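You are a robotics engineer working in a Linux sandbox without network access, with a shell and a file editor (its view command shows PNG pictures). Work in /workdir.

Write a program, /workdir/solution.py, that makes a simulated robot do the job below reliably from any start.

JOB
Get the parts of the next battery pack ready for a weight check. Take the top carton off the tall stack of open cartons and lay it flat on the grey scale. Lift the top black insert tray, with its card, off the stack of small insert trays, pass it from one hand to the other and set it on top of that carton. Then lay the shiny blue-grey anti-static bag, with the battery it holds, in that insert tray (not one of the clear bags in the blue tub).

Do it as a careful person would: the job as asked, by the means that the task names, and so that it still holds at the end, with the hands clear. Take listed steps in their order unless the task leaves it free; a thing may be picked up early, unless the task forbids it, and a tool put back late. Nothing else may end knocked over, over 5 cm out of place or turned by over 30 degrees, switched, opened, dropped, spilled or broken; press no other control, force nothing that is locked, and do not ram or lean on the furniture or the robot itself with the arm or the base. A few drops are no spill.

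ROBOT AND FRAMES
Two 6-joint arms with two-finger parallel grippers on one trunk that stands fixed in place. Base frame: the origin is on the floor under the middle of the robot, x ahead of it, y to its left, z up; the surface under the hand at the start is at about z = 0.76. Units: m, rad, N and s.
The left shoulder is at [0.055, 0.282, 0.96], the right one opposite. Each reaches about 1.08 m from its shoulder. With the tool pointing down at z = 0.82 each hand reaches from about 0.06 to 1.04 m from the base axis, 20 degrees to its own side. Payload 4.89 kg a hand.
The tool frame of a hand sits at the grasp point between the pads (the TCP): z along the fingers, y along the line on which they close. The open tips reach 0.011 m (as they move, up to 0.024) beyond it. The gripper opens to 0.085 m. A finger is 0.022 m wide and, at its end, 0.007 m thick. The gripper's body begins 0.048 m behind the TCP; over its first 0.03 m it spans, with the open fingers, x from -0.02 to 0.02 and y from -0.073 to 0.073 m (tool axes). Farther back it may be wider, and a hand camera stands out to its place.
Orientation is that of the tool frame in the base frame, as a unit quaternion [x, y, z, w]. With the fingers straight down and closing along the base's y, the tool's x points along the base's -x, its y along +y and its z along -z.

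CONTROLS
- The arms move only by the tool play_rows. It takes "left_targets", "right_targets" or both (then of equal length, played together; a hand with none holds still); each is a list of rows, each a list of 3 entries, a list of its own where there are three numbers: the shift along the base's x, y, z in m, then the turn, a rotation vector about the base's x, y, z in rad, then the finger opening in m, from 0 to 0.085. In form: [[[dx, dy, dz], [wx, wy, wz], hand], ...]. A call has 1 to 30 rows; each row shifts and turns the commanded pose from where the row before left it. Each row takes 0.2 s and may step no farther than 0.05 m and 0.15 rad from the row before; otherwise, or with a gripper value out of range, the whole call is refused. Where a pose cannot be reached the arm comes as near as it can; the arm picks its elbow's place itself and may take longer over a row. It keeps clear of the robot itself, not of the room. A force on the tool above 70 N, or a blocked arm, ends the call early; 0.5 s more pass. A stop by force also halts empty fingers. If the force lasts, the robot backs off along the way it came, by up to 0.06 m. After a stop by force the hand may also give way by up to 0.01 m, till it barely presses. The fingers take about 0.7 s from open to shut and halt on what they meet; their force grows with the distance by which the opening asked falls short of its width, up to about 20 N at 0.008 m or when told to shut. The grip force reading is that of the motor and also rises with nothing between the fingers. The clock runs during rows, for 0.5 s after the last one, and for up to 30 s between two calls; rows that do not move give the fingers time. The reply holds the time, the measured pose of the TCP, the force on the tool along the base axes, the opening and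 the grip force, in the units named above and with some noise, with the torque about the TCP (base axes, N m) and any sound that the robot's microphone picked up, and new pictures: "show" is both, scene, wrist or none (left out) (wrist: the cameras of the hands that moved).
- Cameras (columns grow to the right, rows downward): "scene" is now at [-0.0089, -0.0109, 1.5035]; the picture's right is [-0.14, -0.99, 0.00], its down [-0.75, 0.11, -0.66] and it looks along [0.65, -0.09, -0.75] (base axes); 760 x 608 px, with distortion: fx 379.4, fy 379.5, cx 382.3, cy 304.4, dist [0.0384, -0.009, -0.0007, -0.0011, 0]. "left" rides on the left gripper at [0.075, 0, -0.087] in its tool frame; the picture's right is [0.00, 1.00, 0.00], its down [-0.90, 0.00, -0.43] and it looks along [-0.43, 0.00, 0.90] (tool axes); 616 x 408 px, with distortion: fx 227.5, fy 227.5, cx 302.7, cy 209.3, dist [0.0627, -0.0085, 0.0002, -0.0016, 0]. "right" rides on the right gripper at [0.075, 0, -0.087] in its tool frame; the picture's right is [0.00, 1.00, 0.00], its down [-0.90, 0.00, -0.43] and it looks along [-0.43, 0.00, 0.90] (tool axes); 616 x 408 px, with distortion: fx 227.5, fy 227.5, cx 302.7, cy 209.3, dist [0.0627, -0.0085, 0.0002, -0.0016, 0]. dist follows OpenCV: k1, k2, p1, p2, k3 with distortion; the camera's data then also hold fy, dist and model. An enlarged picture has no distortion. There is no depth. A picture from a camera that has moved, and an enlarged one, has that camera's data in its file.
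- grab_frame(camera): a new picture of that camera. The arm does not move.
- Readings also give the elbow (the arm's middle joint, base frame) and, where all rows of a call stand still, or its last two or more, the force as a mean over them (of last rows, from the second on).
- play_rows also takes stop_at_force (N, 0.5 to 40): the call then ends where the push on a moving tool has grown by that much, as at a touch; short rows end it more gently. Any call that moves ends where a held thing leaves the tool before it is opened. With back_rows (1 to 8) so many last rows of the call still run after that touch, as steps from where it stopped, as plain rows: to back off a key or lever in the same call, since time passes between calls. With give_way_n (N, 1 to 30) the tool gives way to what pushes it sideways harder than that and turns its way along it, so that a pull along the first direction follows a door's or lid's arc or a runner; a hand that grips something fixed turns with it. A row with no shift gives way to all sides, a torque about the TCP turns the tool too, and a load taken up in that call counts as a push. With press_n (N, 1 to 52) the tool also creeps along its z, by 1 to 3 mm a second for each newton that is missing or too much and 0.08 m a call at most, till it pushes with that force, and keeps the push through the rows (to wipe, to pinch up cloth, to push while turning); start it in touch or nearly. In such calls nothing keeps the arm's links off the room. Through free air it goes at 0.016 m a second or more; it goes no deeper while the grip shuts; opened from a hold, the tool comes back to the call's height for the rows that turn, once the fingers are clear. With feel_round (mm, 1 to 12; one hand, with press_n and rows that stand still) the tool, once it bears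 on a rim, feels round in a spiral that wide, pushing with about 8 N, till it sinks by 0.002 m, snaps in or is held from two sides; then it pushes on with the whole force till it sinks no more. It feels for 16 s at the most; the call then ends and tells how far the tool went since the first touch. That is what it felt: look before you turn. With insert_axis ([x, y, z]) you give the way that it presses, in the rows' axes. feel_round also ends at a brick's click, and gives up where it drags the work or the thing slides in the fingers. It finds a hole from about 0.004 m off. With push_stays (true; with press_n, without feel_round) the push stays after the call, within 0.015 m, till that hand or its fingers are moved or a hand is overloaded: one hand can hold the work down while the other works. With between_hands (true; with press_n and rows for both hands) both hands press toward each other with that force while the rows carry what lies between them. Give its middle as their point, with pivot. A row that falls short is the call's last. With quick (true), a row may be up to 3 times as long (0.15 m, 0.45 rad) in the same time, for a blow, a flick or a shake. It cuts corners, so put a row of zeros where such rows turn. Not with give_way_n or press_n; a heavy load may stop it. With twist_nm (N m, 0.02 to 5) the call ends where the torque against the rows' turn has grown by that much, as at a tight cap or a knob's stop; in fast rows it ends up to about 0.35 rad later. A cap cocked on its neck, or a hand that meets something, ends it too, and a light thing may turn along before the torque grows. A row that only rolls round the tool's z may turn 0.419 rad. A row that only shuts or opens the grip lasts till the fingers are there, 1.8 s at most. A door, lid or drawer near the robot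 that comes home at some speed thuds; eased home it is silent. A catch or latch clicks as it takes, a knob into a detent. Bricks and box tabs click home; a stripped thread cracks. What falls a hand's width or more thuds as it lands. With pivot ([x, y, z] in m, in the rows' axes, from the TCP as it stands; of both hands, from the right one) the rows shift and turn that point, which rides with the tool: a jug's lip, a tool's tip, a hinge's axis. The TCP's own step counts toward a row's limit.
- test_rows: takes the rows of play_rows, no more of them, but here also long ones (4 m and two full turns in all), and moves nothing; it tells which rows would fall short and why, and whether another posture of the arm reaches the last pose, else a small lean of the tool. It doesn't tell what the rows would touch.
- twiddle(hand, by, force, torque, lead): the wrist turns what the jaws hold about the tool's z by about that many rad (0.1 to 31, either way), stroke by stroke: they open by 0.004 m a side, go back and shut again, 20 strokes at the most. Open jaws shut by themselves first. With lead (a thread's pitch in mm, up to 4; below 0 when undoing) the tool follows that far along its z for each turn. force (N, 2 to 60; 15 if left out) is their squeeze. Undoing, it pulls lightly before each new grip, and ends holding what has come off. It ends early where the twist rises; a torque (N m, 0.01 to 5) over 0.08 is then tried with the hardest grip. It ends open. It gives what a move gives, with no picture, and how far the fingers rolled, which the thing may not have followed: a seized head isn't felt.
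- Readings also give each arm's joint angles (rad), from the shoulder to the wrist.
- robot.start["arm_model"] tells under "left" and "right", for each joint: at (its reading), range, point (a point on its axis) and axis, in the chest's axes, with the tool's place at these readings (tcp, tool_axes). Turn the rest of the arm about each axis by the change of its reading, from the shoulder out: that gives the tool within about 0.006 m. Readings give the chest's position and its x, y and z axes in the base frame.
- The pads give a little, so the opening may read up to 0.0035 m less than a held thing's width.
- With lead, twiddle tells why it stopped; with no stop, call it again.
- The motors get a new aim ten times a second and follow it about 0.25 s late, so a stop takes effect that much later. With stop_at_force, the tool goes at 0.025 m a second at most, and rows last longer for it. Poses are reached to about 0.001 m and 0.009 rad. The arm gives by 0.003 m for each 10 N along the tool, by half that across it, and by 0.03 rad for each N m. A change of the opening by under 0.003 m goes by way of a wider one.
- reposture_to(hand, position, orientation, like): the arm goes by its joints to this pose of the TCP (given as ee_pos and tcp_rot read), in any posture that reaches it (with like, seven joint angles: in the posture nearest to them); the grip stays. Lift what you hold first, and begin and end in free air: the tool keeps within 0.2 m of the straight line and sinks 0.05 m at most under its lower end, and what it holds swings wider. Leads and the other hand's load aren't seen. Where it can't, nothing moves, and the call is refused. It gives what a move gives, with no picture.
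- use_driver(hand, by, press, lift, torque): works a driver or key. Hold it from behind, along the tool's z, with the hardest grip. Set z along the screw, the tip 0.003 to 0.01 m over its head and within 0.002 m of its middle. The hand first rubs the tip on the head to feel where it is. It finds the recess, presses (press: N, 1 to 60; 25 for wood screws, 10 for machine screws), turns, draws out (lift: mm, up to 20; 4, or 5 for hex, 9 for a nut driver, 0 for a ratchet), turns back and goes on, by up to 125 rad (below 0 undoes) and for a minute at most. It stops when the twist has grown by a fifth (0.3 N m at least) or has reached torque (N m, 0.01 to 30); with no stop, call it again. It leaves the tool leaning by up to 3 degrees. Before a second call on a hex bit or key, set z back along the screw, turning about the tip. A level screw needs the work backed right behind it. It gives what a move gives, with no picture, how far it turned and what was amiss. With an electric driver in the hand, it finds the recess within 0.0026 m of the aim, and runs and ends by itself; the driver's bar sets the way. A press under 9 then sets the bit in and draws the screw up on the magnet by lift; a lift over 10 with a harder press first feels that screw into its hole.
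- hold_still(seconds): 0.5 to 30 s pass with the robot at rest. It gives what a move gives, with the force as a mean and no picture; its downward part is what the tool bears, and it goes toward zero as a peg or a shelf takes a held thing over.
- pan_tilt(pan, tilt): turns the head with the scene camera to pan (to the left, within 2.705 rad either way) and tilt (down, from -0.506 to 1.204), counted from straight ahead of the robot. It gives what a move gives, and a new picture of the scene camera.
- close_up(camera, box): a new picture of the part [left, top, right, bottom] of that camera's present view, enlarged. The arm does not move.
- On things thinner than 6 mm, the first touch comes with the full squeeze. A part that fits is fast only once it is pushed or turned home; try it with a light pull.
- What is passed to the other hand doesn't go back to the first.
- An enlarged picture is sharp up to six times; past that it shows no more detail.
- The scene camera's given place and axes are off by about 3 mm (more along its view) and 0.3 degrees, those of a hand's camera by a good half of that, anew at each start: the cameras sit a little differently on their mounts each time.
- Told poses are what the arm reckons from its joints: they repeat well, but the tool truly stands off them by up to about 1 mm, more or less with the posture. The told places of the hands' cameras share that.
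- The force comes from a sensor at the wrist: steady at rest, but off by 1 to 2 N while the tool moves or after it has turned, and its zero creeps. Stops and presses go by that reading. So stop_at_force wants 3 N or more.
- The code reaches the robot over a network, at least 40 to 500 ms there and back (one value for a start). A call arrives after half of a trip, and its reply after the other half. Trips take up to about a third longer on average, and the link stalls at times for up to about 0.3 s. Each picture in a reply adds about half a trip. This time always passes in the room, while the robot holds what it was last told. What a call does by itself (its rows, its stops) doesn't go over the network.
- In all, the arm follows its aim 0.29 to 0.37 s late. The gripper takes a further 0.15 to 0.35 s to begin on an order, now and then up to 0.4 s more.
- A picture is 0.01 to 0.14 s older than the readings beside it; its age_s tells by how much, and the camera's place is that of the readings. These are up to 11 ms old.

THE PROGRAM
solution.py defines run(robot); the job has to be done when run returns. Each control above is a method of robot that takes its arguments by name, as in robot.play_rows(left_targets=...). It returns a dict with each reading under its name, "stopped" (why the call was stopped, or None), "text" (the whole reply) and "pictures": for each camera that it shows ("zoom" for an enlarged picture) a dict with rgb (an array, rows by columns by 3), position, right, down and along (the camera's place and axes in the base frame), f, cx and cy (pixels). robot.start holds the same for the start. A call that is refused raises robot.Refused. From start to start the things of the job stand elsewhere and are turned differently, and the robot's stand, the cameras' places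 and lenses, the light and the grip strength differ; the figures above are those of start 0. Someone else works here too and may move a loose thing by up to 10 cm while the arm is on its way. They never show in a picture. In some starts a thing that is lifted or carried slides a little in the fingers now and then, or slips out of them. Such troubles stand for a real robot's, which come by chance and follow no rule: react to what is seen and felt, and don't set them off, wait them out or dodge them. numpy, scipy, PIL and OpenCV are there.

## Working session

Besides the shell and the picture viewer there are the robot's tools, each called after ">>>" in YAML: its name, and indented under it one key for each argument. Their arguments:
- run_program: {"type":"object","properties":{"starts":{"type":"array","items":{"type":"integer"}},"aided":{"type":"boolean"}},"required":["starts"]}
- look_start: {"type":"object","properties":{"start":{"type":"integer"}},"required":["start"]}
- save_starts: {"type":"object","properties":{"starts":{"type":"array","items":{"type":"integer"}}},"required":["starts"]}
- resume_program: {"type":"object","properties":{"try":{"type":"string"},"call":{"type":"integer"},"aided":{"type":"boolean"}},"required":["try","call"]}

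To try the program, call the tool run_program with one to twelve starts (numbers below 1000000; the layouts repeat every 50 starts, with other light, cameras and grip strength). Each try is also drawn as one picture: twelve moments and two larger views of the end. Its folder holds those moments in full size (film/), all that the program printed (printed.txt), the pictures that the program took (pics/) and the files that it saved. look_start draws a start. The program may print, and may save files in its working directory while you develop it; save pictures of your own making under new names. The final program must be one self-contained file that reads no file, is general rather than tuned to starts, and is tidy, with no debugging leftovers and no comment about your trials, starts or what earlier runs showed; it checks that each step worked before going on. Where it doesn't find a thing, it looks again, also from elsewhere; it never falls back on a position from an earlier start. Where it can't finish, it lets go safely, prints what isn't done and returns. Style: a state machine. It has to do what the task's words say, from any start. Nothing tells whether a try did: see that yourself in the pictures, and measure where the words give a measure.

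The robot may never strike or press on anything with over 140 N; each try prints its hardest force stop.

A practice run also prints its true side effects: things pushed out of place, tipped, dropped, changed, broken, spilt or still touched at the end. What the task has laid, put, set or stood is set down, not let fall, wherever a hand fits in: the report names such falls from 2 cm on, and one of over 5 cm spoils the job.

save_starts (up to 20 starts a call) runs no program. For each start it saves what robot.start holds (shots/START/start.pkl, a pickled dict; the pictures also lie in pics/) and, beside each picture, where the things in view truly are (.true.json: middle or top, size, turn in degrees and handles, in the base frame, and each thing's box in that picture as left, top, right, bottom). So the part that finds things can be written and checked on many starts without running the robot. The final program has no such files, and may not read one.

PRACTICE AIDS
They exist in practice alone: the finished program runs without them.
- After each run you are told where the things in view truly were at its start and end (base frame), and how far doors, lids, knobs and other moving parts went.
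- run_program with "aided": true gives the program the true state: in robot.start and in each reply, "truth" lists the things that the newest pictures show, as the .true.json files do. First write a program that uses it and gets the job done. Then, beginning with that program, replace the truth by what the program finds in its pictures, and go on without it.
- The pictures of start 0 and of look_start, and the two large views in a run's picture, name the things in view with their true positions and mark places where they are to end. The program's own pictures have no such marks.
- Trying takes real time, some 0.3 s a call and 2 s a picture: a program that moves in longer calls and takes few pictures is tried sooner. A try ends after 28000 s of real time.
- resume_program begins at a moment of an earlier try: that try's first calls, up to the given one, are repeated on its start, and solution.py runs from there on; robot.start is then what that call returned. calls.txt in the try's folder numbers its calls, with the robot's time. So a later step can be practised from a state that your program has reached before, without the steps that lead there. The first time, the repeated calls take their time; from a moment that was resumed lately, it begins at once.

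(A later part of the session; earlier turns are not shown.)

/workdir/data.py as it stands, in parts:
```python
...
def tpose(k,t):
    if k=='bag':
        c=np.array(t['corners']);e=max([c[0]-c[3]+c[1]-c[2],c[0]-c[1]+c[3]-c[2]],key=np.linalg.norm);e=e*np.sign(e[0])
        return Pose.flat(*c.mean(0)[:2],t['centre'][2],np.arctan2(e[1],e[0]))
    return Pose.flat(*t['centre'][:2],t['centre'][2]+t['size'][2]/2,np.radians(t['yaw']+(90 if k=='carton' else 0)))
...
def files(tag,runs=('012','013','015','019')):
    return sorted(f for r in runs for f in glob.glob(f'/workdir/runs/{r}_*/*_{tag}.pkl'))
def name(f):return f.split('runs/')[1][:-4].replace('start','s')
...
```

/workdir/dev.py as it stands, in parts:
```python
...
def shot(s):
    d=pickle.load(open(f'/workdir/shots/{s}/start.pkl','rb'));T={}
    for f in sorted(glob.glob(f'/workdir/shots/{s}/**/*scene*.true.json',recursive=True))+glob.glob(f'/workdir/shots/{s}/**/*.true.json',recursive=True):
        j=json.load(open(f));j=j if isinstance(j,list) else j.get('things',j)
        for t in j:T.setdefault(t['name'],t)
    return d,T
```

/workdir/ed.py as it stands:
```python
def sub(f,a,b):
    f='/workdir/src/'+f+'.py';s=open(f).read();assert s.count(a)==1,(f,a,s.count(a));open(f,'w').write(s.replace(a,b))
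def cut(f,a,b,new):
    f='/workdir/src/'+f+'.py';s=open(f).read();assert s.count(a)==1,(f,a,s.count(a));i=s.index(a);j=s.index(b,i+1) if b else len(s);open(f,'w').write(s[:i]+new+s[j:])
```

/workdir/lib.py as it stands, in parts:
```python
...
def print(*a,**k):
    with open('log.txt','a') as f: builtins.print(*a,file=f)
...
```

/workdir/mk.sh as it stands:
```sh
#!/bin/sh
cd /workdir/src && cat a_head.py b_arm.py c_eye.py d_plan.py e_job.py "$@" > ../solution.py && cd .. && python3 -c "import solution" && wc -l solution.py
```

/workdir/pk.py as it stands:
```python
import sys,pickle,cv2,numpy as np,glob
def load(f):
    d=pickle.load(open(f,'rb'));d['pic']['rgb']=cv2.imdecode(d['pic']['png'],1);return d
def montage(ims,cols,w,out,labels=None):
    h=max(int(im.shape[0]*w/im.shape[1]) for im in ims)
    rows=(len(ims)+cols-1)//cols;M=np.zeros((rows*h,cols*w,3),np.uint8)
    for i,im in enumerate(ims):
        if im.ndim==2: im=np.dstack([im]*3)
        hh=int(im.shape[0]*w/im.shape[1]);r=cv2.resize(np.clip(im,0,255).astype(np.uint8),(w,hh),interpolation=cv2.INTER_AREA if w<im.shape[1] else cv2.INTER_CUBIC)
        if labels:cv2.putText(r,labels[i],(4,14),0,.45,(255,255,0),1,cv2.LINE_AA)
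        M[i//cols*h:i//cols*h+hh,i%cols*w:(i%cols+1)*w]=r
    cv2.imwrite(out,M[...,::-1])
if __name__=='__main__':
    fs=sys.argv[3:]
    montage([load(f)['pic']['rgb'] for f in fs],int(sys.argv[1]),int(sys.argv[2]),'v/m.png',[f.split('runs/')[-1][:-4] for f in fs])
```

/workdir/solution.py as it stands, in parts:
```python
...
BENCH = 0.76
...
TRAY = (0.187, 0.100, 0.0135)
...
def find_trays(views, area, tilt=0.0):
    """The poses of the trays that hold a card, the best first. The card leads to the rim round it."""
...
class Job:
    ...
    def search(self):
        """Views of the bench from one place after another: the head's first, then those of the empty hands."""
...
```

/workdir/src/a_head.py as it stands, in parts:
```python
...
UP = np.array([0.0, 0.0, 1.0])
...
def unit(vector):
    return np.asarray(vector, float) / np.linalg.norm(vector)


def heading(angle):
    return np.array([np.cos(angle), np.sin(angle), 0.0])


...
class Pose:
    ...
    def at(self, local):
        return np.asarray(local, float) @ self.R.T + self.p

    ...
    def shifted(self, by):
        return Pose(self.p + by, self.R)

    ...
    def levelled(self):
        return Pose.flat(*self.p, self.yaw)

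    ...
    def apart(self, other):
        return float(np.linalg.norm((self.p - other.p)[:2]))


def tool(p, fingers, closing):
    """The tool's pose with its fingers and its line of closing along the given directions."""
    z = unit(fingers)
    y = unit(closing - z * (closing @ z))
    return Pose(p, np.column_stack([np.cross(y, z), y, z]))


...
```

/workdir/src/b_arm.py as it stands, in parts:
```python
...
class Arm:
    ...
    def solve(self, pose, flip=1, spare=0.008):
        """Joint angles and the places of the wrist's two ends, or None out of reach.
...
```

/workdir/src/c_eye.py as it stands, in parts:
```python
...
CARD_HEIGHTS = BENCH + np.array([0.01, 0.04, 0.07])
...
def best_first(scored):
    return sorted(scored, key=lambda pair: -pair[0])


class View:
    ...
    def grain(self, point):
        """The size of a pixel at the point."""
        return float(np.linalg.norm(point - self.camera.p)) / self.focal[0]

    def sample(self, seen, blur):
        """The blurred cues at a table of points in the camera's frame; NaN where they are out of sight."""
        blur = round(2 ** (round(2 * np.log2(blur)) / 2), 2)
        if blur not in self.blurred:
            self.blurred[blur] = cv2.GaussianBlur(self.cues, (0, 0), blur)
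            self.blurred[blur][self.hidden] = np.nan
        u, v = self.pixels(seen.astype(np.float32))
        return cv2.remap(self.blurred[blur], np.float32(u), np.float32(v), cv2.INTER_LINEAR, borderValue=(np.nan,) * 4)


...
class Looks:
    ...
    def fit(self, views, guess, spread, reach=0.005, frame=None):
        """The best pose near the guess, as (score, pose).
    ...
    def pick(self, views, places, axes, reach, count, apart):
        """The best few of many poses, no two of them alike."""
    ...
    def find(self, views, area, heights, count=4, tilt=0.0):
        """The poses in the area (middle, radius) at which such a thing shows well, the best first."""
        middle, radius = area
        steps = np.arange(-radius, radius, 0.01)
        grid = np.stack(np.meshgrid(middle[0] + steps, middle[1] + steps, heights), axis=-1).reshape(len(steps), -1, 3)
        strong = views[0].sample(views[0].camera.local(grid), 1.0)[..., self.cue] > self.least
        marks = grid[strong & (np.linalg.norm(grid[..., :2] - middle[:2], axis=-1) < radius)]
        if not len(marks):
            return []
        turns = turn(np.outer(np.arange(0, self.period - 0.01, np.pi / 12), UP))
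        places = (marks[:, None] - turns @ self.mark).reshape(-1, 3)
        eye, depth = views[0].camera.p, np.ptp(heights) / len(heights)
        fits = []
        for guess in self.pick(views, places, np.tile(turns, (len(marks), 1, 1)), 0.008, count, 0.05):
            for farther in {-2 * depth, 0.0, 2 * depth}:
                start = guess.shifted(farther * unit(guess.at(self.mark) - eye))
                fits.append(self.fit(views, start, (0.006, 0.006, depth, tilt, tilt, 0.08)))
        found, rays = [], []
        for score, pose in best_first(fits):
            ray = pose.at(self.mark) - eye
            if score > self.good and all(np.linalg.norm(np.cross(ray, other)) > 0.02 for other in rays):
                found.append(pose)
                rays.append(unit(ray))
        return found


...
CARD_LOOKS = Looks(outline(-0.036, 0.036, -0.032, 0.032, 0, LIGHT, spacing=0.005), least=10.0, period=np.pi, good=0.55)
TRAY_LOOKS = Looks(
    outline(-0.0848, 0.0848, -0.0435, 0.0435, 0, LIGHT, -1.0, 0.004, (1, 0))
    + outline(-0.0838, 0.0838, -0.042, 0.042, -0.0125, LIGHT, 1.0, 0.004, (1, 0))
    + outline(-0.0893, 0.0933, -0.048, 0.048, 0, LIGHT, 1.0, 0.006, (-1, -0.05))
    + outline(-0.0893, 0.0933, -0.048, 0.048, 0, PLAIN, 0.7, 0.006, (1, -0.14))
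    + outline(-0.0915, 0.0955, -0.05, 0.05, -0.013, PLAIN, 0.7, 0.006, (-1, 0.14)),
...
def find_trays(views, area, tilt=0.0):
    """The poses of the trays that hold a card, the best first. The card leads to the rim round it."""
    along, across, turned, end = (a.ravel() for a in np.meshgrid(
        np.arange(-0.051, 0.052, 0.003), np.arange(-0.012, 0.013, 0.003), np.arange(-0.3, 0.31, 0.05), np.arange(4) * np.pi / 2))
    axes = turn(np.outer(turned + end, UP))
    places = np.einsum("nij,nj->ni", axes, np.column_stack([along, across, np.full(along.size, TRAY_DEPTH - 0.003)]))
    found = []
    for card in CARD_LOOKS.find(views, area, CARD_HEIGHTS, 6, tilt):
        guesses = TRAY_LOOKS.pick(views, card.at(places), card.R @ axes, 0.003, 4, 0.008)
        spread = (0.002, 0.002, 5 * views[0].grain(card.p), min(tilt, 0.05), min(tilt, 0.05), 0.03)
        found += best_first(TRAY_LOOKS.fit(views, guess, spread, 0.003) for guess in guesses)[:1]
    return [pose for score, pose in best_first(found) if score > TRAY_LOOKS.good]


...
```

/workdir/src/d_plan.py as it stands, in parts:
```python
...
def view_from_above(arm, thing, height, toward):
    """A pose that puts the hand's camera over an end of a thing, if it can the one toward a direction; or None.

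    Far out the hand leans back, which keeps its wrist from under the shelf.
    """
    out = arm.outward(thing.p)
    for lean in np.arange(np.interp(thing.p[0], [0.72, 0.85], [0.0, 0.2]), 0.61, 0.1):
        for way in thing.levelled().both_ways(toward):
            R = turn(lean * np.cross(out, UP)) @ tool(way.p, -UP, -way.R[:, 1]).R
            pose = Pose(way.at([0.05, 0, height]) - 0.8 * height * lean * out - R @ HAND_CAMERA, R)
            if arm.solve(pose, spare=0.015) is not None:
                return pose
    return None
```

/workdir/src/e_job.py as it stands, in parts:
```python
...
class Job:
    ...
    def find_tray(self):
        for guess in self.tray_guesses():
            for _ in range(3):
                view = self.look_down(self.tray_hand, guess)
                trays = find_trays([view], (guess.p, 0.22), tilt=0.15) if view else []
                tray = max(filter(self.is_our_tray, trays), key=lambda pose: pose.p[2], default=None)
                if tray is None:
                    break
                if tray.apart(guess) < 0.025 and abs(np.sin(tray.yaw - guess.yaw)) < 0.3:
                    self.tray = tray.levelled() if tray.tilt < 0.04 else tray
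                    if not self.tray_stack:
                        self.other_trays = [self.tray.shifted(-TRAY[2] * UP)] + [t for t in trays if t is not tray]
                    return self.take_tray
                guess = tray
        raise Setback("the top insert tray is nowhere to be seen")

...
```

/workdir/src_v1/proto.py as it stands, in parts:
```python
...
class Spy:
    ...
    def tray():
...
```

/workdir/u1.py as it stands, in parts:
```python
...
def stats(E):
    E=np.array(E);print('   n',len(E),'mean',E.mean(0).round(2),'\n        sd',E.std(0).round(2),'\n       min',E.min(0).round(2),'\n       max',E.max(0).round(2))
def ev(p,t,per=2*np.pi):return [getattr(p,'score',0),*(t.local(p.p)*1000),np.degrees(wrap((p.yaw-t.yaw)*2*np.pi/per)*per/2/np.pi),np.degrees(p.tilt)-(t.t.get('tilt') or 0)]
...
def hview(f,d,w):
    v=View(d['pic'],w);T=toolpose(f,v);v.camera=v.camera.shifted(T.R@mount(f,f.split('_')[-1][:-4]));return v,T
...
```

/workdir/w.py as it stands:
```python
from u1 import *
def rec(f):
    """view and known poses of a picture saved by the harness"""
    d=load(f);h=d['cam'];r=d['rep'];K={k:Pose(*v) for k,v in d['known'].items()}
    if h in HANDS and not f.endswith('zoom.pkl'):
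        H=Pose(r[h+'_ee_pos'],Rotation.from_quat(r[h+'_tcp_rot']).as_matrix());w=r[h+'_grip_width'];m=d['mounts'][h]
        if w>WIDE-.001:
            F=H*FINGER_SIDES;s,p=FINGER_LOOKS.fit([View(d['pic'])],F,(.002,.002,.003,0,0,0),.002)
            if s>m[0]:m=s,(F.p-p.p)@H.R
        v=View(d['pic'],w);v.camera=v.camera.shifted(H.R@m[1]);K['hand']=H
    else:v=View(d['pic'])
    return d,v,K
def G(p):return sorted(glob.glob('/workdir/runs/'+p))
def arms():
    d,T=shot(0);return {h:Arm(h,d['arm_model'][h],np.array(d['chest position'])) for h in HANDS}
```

View /workdir/v/m.png

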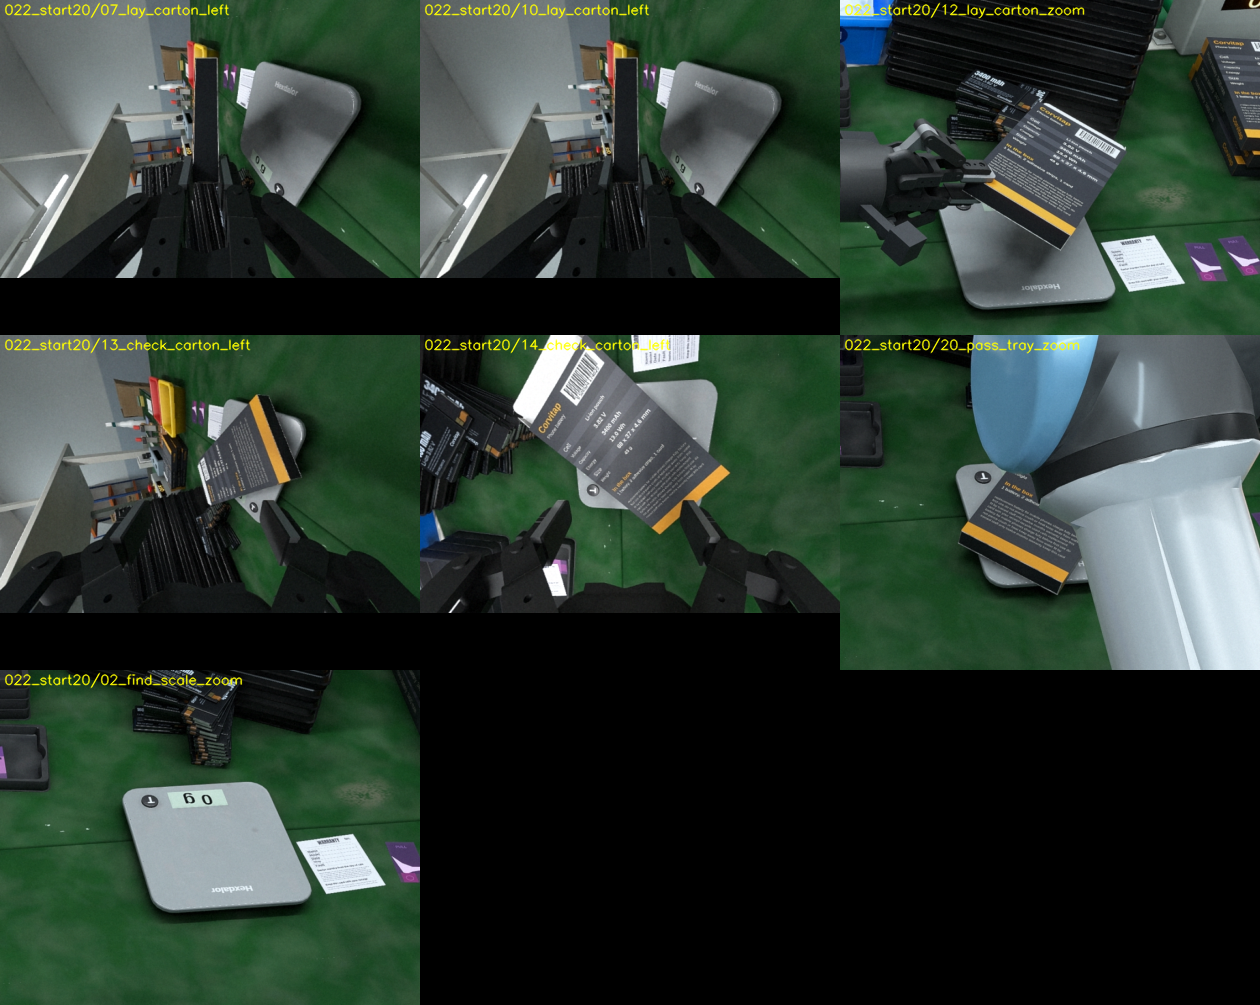

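```bash
cd /workdir && ./mk.sh spy.py >/dev/null && cat dev.py | head -20; cat > u8.py <<'E'
from w import *
import solution as S
from multiprocessing import Pool
def true_tray(f):
    s=int(re.search(r'start(\d+)',f).group(1))%50;return tpose('tray',shot(s)[1]['insert tray'])
def getview(f):
    if 'traylook' in f:d=load(f);return d,hview(f,d,.085)[0]
    return rec(f)[:2]
def one(f):
    d,v=getview(f);t=true_tray(f);t0=time.time()
    r=[p for p in S.find_trays([v],(t.p,.22),tilt=.15) if p.p[2]>BENCH+1.5*TRAY[2]]
    if not r:return f,None
    p=max(r,key=lambda p:p.p[2]);return f,ev(p,t,np.pi)+[time.time()-t0]
if __name__=='__main__':
    fs=G('02[0-2]*/*_find_tray_right.pkl')+files('traylook_right',('013','015','019'))
    with Pool(2) as P:R=P.map(one,fs)
    for f,e in R:
        if e is None or abs(e[3])>1.6 or abs(e[2])>1.6 or e[5]>1.8:print(name(f),None if e is None else np.round(e,2))
    stats([e for f,e in R if e])
E
time python3 u8.py
```

```text
import pickle,json,glob,time,sys
import numpy as np
for f in ('a_head','b_arm','c_eye','d_plan'):
    try: src=open(f'/workdir/src/{f}.py').read()
    except FileNotFoundError: continue
    exec(compile(src,f'/workdir/src/{f}.py','exec'))
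from pk import load,montage
def shot(s):
    d=pickle.load(open(f'/workdir/shots/{s}/start.pkl','rb'));T={}
    for f in sorted(glob.glob(f'/workdir/shots/{s}/**/*scene*.true.json',recursive=True))+glob.glob(f'/workdir/shots/{s}/**/*.true.json',recursive=True):
        j=json.load(open(f));j=j if isinstance(j,list) else j.get('things',j)
        for t in j:T.setdefault(t['name'],t)
    return d,Tmultiprocessing.pool.RemoteTraceback: 
"""
Traceback (most recent call last):
  File "/workdir/u8.py", line 13, in one
    p=max(r,key=lambda p:p.p[2]);return f,ev(p,t,np.pi)+[time.time()-t0]
                                          ~~^^^^^^^^^^^
  File "/workdir/u1.py", line 10, in ev
    def ev(p,t,per=2*np.pi):return [getattr(p,'score',0),*(t.local(p.p)*1000),np.degrees(wrap((p.yaw-t.yaw)*2*np.pi/per)*per/2/np.pi),np.degrees(p.tilt)-(t.t.get('tilt') or 0)]
                                                                                                                                                          ^^^
AttributeError: 'Pose' object has no attribute 't'. Did you mean: 'at'?
"""

The above exception was the direct cause of the following exception:

Traceback (most recent call last):
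  File "/workdir/u8.py", line 16, in <module>
    with Pool(2) as P:R=P.map(one,fs)
                        ~~~~~^^^^^^^^
AttributeError: 'Pose' object has no attribute 't'

real	0m6.189s
user	0m11.419s
sys	0m0.627s
```

```bash
cd /workdir && cat > u8.py <<'E'
from w import *
from multiprocessing import Pool
def true_tray(f):
    s=int(re.search(r'start(\d+)',f).group(1))%50;t=shot(s)[1]['insert tray'];p=tpose('tray',t);p.t=t;return p
def getview(f):
    if 'traylook' in f:d=load(f);return d,hview(f,d,.085)[0]
    return rec(f)[:2]
def one(f):
    d,v=getview(f);t=true_tray(f);t0=time.time()
    r=[p for p in find_trays([v],(t.p,.22),tilt=.15) if p.p[2]>BENCH+1.5*TRAY[2]]
    if not r:return f,None
    p=max(r,key=lambda p:p.p[2]);return f,ev(p,t,np.pi)+[time.time()-t0]
if __name__=='__main__':
    fs=G('02[0-2]*/*_find_tray_right.pkl')+files('traylook_right',('013','015','019'))
    with Pool(2) as P:R=P.map(one,fs)
    for f,e in R:
        if e is None or abs(e[3])>1.6 or abs(e[2])>1.6 or e[5]>1.8:print(name(f),None if e is None else np.round(e,2))
    stats([e for f,e in R if e])
E
export OMP_NUM_THREADS=1; time python3 u8.py;  python3 pk.py 2 616 runs/022_start10/*_find_tray_right.pkl runs/022_start21/*_find_tray_right.pkl
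```

```text
020_s12/12_find_tray_right [ 0.54 -1.82  0.66  1.83 -0.39  1.49  0.99]
021_s0/12_find_tray_right [ 0.43 -2.14  1.28  2.57 -0.03  1.    0.91]
021_s0/13_find_tray_right [ 0.53 -1.85  1.29  1.83 -0.22  0.9   0.9 ]
021_s2/12_find_tray_right [ 0.46 40.09 -5.59 10.54 -0.4   7.4   0.93]
021_s2/13_find_tray_right [ 0.51  2.35  0.79  2.66 -0.4   1.63  0.97]
021_s6/12_find_tray_right [ 0.48 -1.7   0.66 -1.88 -0.18  2.07  0.95]
022_s10/12_find_tray_right [ 0.47 -3.13 -0.16 -1.27 -0.15  2.19  1.11]
022_s29/12_find_tray_right [ 0.45  7.22 -3.83 15.49 -0.28  1.82  0.91]
022_s58/12_find_tray_right [  0.48  32.98 -93.32   3.54   0.36  14.18   1.35]
013_s3/16_traylook_right [ 0.65 -2.27 -1.94  0.2   0.25  0.35  0.92]
015_s10/17_traylook_right None
019_s12/17_traylook_right [  0.55  -7.14 -32.01   0.55  -1.73   0.48   0.88]
019_s14/14_traylook_right [ 0.6  -1.34  0.46  2.23 -0.11  0.76  0.93]
   n 49 mean [ 0.55 -0.32 -2.56  0.91 -0.15  1.09  1.  ] 
        sd [ 0.07  7.83 13.91  2.74  0.29  2.17  0.12] 
       min [  0.43  -7.14 -93.32  -1.88  -1.73   0.03   0.81] 
       max [ 0.66 40.09  1.58 15.49  0.4  14.18  1.38]
real	0m28.292s
user	0m47.988s
sys	0m3.310s
```

View /workdir/v/m.png

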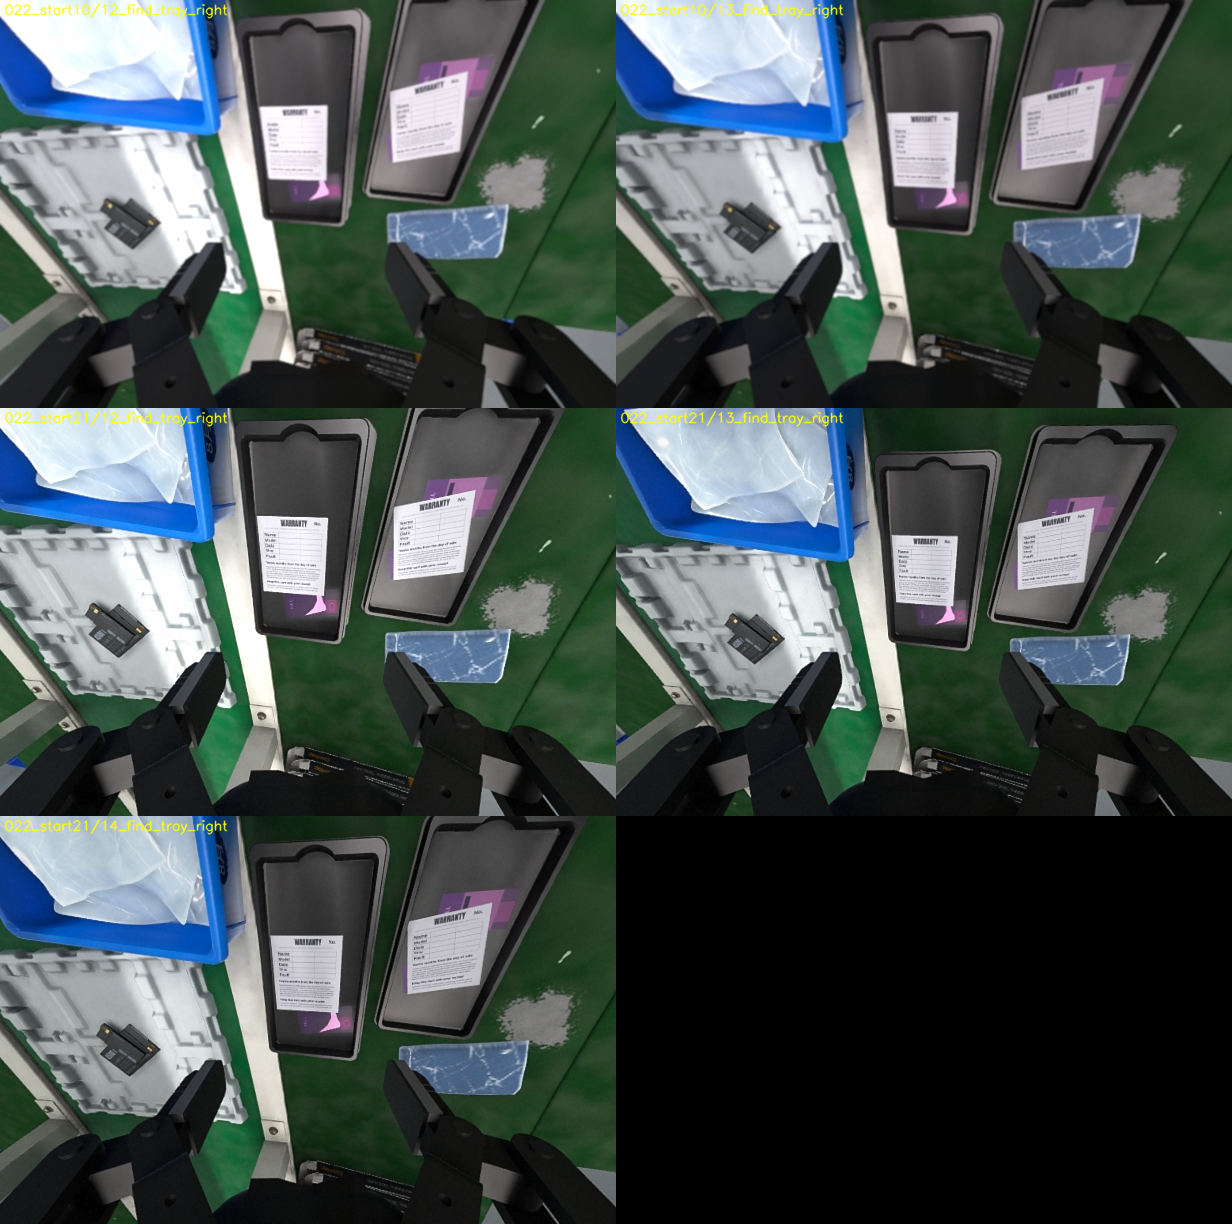

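```bash
cd /workdir && cat > u9.py <<'E'
from u8 import *
def two(f):
    d,v=getview(f);t=true_tray(f)
    s,p=TRAY_LOOKS.fit([v],t,(.001,.001,.001,0,0,.01),.0015)
    c=[c for c in CARD_LOOKS.find([v],(t.p,.22),CARD_HEIGHTS,6) if c.apart(t)<.05][:1]
    c2=[c for c in CARD_LOOKS.find([v],(t.p,.22),CARD_HEIGHTS,6,.15) if c.apart(t)<.05][:1]
    r=[p for p in find_trays([v],(t.p,.22)) if p.p[2]>BENCH+1.5*TRAY[2]]
    if not r:return f,None
    q=max(r,key=lambda p:p.p[2]);return f,ev(q,t,np.pi)[:5]+[s,(p.p[2]-t.p[2])*1e3,len(r),(c[0].p[2]-t.p[2])*1e3,(c2[0].p[2]-t.p[2])*1e3,np.degrees(c2[0].tilt)]
if __name__=='__main__':
    fs=G('02[0-2]*/*_find_tray_right.pkl')
    with Pool(2) as P:R=P.map(two,fs)
    for f,e in R:print(name(f)[:10],None if e is None else np.round(e,2))
    stats([e for f,e in R if e])
E
export OMP_NUM_THREADS=1; time python3 u9.py
```

```text
020_s12/12 [ 0.53 -1.21  0.44  0.33 -0.34  0.53  0.18  1.   -9.1  -9.02  1.39]
020_s9/12_ [ 0.57 -2.89 -0.7   0.45 -0.21  0.57  0.4   1.   -9.53 -9.51  0.8 ]
021_s0/12_ [ 0.43 -1.68  1.74  1.64  0.17  0.43  1.17  1.   -7.19 -6.69  1.41]
021_s0/13_ [ 0.53 -1.5   1.1   1.49 -0.18  0.53  1.06  1.   -7.88 -7.41  1.21]
021_s1/12_ [ 0.58 -1.45  0.34  0.29 -0.17  0.58  0.16  1.   -8.59 -8.45  0.96]
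021_s2/12_ [  0.47  42.85 -96.14  19.    -4.21   0.45   0.25   2.   -10.03 -10.45   0.72]
021_s2/13_ [ 0.5   1.64  0.63  3.91 -0.49  0.49  0.57  1.   -9.74 -9.32  0.34]
021_s2/14_ [  0.43  45.29 -94.25  15.07  -3.47   0.57   0.03   2.   -10.42 -10.47   0.82]
021_s3/12_ [ 0.56 -1.69 -0.52 -0.15 -0.27  0.56 -0.12  1.   -9.2  -9.01  1.5 ]
021_s4/12_ [ 0.4  43.32  0.2   7.1   1.24  0.39  0.76  1.   -8.13 -8.83  1.46]
021_s5/12_ [ 0.53 -1.64  0.37  0.76  0.01  0.53  0.64  1.   -9.15 -9.94  1.21]
021_s6/12_ [ 0.39 43.92  0.04  5.35  1.5   0.38 -0.52  1.   -8.55 -9.52  2.18]
021_s7/12_ [  0.54  -1.49   0.08  -0.17   0.07   0.54  -0.21   1.   -10.17 -10.12   0.9 ]
021_s8/12_ [ 0.44 -0.44  1.66  0.11  0.01  0.44  0.13  1.   -8.26 -8.93  1.32]
021_s8/13_ [ 0.56 -0.72  0.78 -0.02 -0.32  0.56 -0.08  1.   -9.25 -9.18  1.36]
022_s10/12 [ 0.45 -3.02  0.32 -0.67  0.11  0.45 -0.61  1.   -8.98 -9.49  2.38]
022_s10/13 [ 0.52 -2.82 -0.26 -0.25 -0.33  0.52 -0.28  1.   -8.77 -8.42  1.6 ]
022_s11/12 [ 0.5  -2.19  0.44 -0.71 -0.22  0.5  -0.6   1.   -9.82 -9.86  1.58]
022_s16/12 [ 0.52 -1.43  1.14  0.26 -0.26  0.52  0.12  1.   -8.31 -8.07  0.92]
022_s20/16 [ 0.44 -1.63  0.81 -0.07 -0.14  0.44 -0.09  1.   -8.66 -8.79  0.47]
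022_s20/17 [  0.56  -1.35   0.07  -0.26  -0.17   0.56  -0.24   1.   -10.19  -9.86   0.74]
022_s21/12 [  0.52  -2.79  -0.42   0.93   0.12   0.52   0.71   1.    -9.51 -10.4    0.99]
022_s21/13 [  0.43  45.19 -91.3   18.06  -1.55   0.57   0.5    2.    -8.88  -8.11   0.83]
022_s21/14 [ 0.58 -2.71  0.33  0.12 -0.17  0.57  0.12  1.   -9.2  -9.76  0.7 ]
022_s22/12 [  0.41  40.77  -0.47  -0.49   1.25   0.37   0.09   1.   -10.75 -10.98   0.57]
022_s26/12 [ 0.51 -1.81  0.37 -0.02 -0.25  0.51 -0.09  1.   -8.96 -9.02  0.76]
022_s29/12 [ 0.45  7.85 -4.46 15.35 -0.07  0.43  0.6   1.   -7.63 -8.08  1.27]
022_s29/13 [ 0.55 -0.96  0.62  0.38 -0.39  0.55  0.21  1.   -8.39 -8.63  1.24]
022_s56/12 [  0.45  43.68 -94.96  16.84  -4.12   0.5   -0.61   2.   -11.3  -10.31   1.42]
022_s58/12 [  0.43  42.6  -91.07  15.79  -1.34   0.56  -0.67   2.    -9.41  -9.24   1.65]
   n 30 mean [  0.49  10.72 -15.44   4.01  -0.47   0.5    0.12   1.17  -9.13  -9.2    1.16] 
        sd [ 0.06 19.84 34.96  6.59  1.3   0.06  0.48  0.37  0.91  0.95  0.46] 
       min [  0.39  -3.02 -96.14  -0.71  -4.21   0.37  -0.67   1.   -11.3  -10.98   0.34] 
       max [ 0.58 45.29  1.74 19.    1.5   0.58  1.17  2.   -7.19 -6.69  2.38]
real	0m23.282s
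user	0m42.941s
sys	0m2.445s
```

```bash
cd /workdir && python3 - <<'E'
from ed import *
sub('c_eye','TRAY_DEPTH - 0.003)]))','TRAY_DEPTH - 0.002)]))')
sub('c_eye','''        guesses = TRAY_LOOKS.pick(views, card.at(places), card.R @ axes, 0.003, 4, 0.008)
        spread = (0.002, 0.002, 5 * views[0].grain(card.p), min(tilt, 0.05), min(tilt, 0.05), 0.03)
''','''        card = card.levelled() if card.tilt < 0.05 else card
        guesses = TRAY_LOOKS.pick(views, card.at(places), card.R @ axes, 0.003, 6, 0.008)
        spread = (0.002, 0.002, views[0].grain(card.p), 0.01, 0.01, 0.03)
''')
sub('d_plan','way.at([0.05, 0, height])','way.at([0.075, 0, height])')
E
export OMP_NUM_THREADS=1; time python3 u8.py
```

```text
021_s0/12_find_tray_right [ 0.43 -1.81  1.62  1.97  0.12  0.29  1.34]
021_s0/13_find_tray_right [ 0.53 -1.63  1.17  1.67 -0.21  0.35  1.39]
021_s2/13_find_tray_right [ 0.51  1.88  0.68  2.24 -0.39  1.19  1.07]
022_s58/12_find_tray_right [  0.44  35.85 -92.02   5.32  -0.24  16.33   1.67]
013_s3/16_traylook_right [ 0.65 -2.19 -1.96  0.27  0.24  0.21  1.13]
015_s10/17_traylook_right None
019_s12/17_traylook_right [  0.55  -7.13 -32.08   0.76  -1.78   0.21   1.02]
019_s14/14_traylook_right [ 0.6  -1.18  0.58  2.24 -0.11  0.4   1.23]
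   n 49 mean [ 0.55 -1.27 -2.32  0.41 -0.14  0.57  1.22] 
        sd [ 0.07  5.48 13.74  1.03  0.29  2.28  0.16] 
       min [  0.43  -7.13 -92.02  -1.39  -1.78   0.06   1.02] 
       max [ 0.66 35.85  1.62  5.32  0.24 16.33  1.83]
real	0m34.672s
user	0m58.617s
sys	0m3.652s
```

```bash
cd /workdir && cat > u9.py <<'E'
from u8 import *
def two(f):
    d,v=getview(f);t=true_tray(f);o=[]
    for sh in([0,0,0],[.013,.007,0],[-.004,.016,0]):
        o.append(CARD_LOOKS.find([v],(t.p+sh,.22),CARD_HEIGHTS,6,.15))
    return f,t,o
if __name__=='__main__':
    fs=G('02[0-2]*/*_find_tray_right.pkl')
    with Pool(2) as P:R=P.map(two,fs)
    A,B=[],[]
    for f,t,o in R:
        for cs in o:
            a=[c for c in cs if c.apart(t)<.04 and abs(c.p[2]-.805)<.004];b=[c for c in cs if c.apart(t.shifted([-.122,0,0]))<.02 and abs(c.p[2]-.764)<.005]
            A+=[c.score for c in a];B+=[c.score for c in b]
            x=[c for c in cs if c not in a+b]
            if x or len(a)!=1 or len(b)!=1:print(name(f)[:10],len(a),len(b),*map(show,x))
    print(np.percentile(A,[0,5,50,100]),np.percentile(B,[0,5,50,100]))
E
export OMP_NUM_THREADS=1; time python3 u9.py | awk '!s[$1]++'
```

```text
022_s21/13 1 1 0.68 (0.717 -0.100 0.801 7 t2)
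022_s56/12 1 1 0.72 (0.728 -0.110 0.817 9 t5)
022_s58/12 1 1 0.60 (0.774 -0.150 0.820 83 t17)
[0.821 0.822 0.838 0.863] [0.749 0.749 0.775 0.801]
real	0m11.925s
user	0m20.867s
sys	0m1.140s
```

```bash
cd /workdir && python3 - <<'E'
from ed import *
sub('c_eye','''        found += best_first(TRAY_LOOKS.fit(views, guess, spread, 0.003) for guess in guesses)[:1]
    return [pose for score, pose in best_first(found) if score > TRAY_LOOKS.good]
''','''        score, tray = best_first(TRAY_LOOKS.fit(views, guess, spread, 0.003) for guess in guesses)[0]
        if score > TRAY_LOOKS.good and all(views[0].aside(tray.p, other.p) > 0.05 for other in found):
            found.append(tray)
    return found
''')
sub('c_eye','''    def sample(self, seen, blur):''','''    def aside(self, point, other):
        """How far the point is from the line of sight to the other one."""
        return float(np.linalg.norm(np.cross(point - self.camera.p, unit(other - self.camera.p))))

    def sample(self, seen, blur):''')
sub('c_eye','''        found, rays = [], []
        for score, pose in best_first(fits):
            ray = pose.at(self.mark) - eye
            if score > self.good and all(np.linalg.norm(np.cross(ray, other)) > 0.02 for other in rays):
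                found.append(pose)
                rays.append(unit(ray))
''','''        found = []
        for score, pose in best_first(fits):
            if score > self.good and all(views[0].aside(pose.at(self.mark), other.at(self.mark)) > 0.02 for other in found):
                found.append(pose)
''')
sub('c_eye','"""The poses of the trays that hold a card, the best first. The card leads to the rim round it."""','"""The poses of the trays that hold a card, the plainest card\'s first. The card leads to the rim round it."""')
sub('e_job','tray = max(filter(self.is_our_tray, trays), key=lambda pose: pose.p[2], default=None)','tray = next(filter(self.is_our_tray, trays), None)')
E
sed -i 's/p=max(r,key=lambda p:p.p\[2\])/p=r[0]/' u8.py
export OMP_NUM_THREADS=1; time python3 u8.py
cat > u9.py <<'E'
from u8 import *
def two(f):
    d,v,K=rec(f);t=K['held'] if 'pass' in f else K['tray']
    r=find_trays([v],(t.p,.09),tilt=.15);t.t={}
    return f,ev(r[0],t,np.pi)+[len(r)] if r else None
if __name__=='__main__':
  for tag in('pass_tray_left','check_tray_left'):
    with Pool(2) as P:R=P.map(two,G('02[0-2]*/*_%s.pkl'%tag))
    print([name(f) for f,e in R if not e]);stats([e for f,e in R if e])
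E
python3 u9.py
```

```text
021_s0/12_find_tray_right [ 0.43 -1.81  1.62  1.97  0.12  0.29  1.33]
021_s0/13_find_tray_right [ 0.53 -1.63  1.17  1.67 -0.21  0.35  1.25]
021_s2/13_find_tray_right [ 0.51  1.88  0.68  2.24 -0.39  1.19  1.22]
013_s3/16_traylook_right [ 0.65 -2.19 -1.96  0.27  0.24  0.21  1.19]
015_s10/17_traylook_right None
019_s12/17_traylook_right [  0.55  -7.13 -32.08   0.76  -1.78   0.21   1.12]
019_s14/14_traylook_right [ 0.6  -1.18  0.58  2.24 -0.11  0.4   1.06]
   n 49 mean [ 0.56 -2.05 -0.43  0.29 -0.14  0.24  1.24] 
        sd [0.07 1.13 4.62 0.76 0.29 0.18 0.13] 
       min [  0.43  -7.13 -32.08  -1.39  -1.78   0.06   1.05] 
       max [0.66 1.88 1.62 2.24 0.24 1.19 1.7 ]
[]
   n 21 mean [ 0.52 -5.87  0.43  0.1  -0.11  0.88  1.14] 
        sd [0.05 2.44 0.59 1.77 0.22 1.25 0.35] 
       min [ 0.36 -8.36 -0.92 -4.36 -0.6   0.12  1.  ] 
       max [0.58 1.11 1.48 2.67 0.22 5.74 2.  ]
[]
   n 20 mean [ 0.57 -0.47 -0.01  0.63 -0.26  0.8   1.  ] 
        sd [0.02 1.4  0.77 0.94 0.19 1.1  0.  ] 
       min [ 0.52 -3.76 -1.   -1.27 -0.69  0.05  1.  ] 
       max [0.6  2.52 1.95 2.42 0.04 3.55 1.  ]
real	0m34.667s
user	0m59.203s
sys	0m3.766s
```

```bash
cd /workdir && python3 - <<'E'
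from ed import *
sub('c_eye','''        card = card.levelled() if card.tilt < 0.05 else card
        guesses = TRAY_LOOKS.pick(views, card.at(places), card.R @ axes, 0.003, 6, 0.008)
        spread = (0.002, 0.002, views[0].grain(card.p), 0.01, 0.01, 0.03)
''','''        guesses = [guess for floor in (card, card.levelled())
                   for guess in TRAY_LOOKS.pick(views, floor.at(places), floor.R @ axes, 0.003, 5, 0.008)]
        spread = (0.002, 0.002, views[0].grain(card.p), 0.015, 0.015, 0.03)
''')
E
export OMP_NUM_THREADS=1; time python3 u8.py; python3 u9.py
```

```text
021_s0/12_find_tray_right [ 0.43 -2.13  1.16  2.36  0.03  1.05  1.97]
021_s0/13_find_tray_right [ 0.53 -1.81  1.21  1.7  -0.23  0.57  2.11]
021_s2/13_find_tray_right [ 0.51  2.15  0.7   2.   -0.37  1.61  2.17]
021_s6/12_find_tray_right [ 0.48 -1.79  0.64 -1.6  -0.2   1.96  2.14]
022_s10/12_find_tray_right [ 0.47 -3.15 -0.18 -1.1  -0.15  2.21  1.94]
022_s22/12_find_tray_right [ 0.49 -3.36  0.06 -1.61  0.01  0.9   1.93]
013_s3/16_traylook_right [ 0.65 -2.24 -1.95  0.27  0.25  0.28  2.06]
015_s10/17_traylook_right None
019_s12/17_traylook_right [  0.55  -7.17 -32.04   0.75  -1.76   0.35   1.97]
019_s14/14_traylook_right [ 0.6  -1.26  0.56  2.33 -0.11  0.54  2.11]
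   n 49 mean [ 0.56 -2.08 -0.46  0.26 -0.15  0.54  2.13] 
        sd [0.06 1.14 4.6  0.85 0.28 0.51 0.26] 
       min [  0.43  -7.17 -32.04  -1.61  -1.76   0.06   1.85] 
       max [0.66 2.15 1.58 2.36 0.25 2.21 3.04]
[]
   n 21 mean [ 0.53 -5.64  0.37  0.07 -0.11  0.79  1.14] 
        sd [0.04 2.51 0.69 1.72 0.2  0.66 0.35] 
       min [ 0.4  -8.38 -1.04 -4.26 -0.6   0.12  1.  ] 
       max [0.58 1.08 1.48 2.52 0.21 3.01 2.  ]
[]
   n 20 mean [ 0.57 -0.42  0.    0.6  -0.26  0.48  1.  ] 
        sd [0.02 1.32 0.82 0.85 0.17 0.22 0.  ] 
       min [ 0.52 -3.64 -1.6  -1.26 -0.62  0.07  1.  ] 
       max [0.6  2.48 1.95 2.22 0.04 0.84 1.  ]
real	0m58.670s
user	1m39.249s
sys	0m6.692s
```

```bash
cd /workdir && cut -c1-220 runs/022_start20/log.txt | grep -v '   pic' | sed -n '/== pass_tray/,/== recover/p' | grep -v 'fit T'; python3 - <<'E'
from w import *
A=arms()['left'];print(A.base,A.upper,A.fore,A.wrist,A.tool,A.offset)
for z in(.81,.835,.86,.9):
    for lean in(0,.15,.3):
        d=unit([.6,-.8,0])
        print(z,lean,max(r for r in np.arange(.7,1.2,.002) if A.solve(tool(A.base*[1,1,0]+r*d+z*UP,-UP*np.cos(lean)+np.sin(lean)*heading(-np.pi/2),heading(0))) is not None).round(3),end=' | ')
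    print()
E
```

```text
== pass_tray call 65
      find CARTON 0.38 (0.5193 -0.2374 0.7984 y137.1 t0.0)
68 134.5 r [0.8801, -0.1628, 0.8522] F [0.3, 0.4, -0.5] w 0.0047 
69 138.9 r [0.5968, -0.1564, 0.8114] F [0.2, 0.7, -0.3] w 0.0047 
72 142.1 r [0.5967, -0.1553, 0.8116] F [0.2, 0.5, -0.4] w 0.0047 
73 147.4 l [0.643, -0.015, 0.8816] F [-2.1, 1.8, -2.7] w 0.0848 
      fit FINGER 0.72 [-0.6  0.6  0.2]
      find TRAYS 0.55 (0.6498 -0.0994 0.7955 y-96.9 t0.3)
78 153.6 l [0.7016, -0.0455, 0.8468] F [-1.4, 1.7, -2.6] w 0.0208 
79 155.4 l [0.702, -0.0457, 0.8273] F [-1.6, 1.0, -2.3] w 0.0208 
80 158.7 l [0.7021, -0.0457, 0.8123] F [-0.1, 0.5, 0.2] w 0.0208 
81 160.9 l [0.7022, -0.0456, 0.8124] F [0.7, 0.7, -0.2] w 0.0047 
82 162.4 l [0.7022, -0.0456, 0.8124] F [0.9, 0.6, -0.4] w 0.0047 
83 164.4 r [0.5966, -0.1552, 0.8115] F [0.6, 0.5, -0.1] w 0.0208 
84 166.3 r [0.5965, -0.1553, 0.8418] F [-0.1, 0.7, -0.3] w 0.0208 
85 168.1 r [0.589, -0.2148, 0.892] F [0.5, 0.5, -0.5] w 0.0208 
== set_tray call 85
86 173.0 r [0.5013, -0.4207, 1.4708] F [2.9, -0.6, 4.8] w 0.0853 
      find CARTON 0.38 (0.6636 -0.3654 0.7984 y-41.0 t0.0)
SETBACK Setback the left hand can't bring the tray to its place
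== recover call 90
[0.06 0.42 0.96] 0.42496116901622105 0.39199255092860497 0.09995567999999999 0.24212198000000004 -0.13408217999999997
0.81 0 0.912 | 0.81 0.15 0.942 | 0.81 0.3 0.97 | 
0.835 0 0.91 | 0.835 0.15 0.94 | 0.835 0.3 0.968 | 
0.86 0 0.906 | 0.86 0.15 0.936 | 0.86 0.3 0.964 | 
0.9 0 0.898 | 0.9 0.15 0.928 | 0.9 0.3 0.958 | 
```

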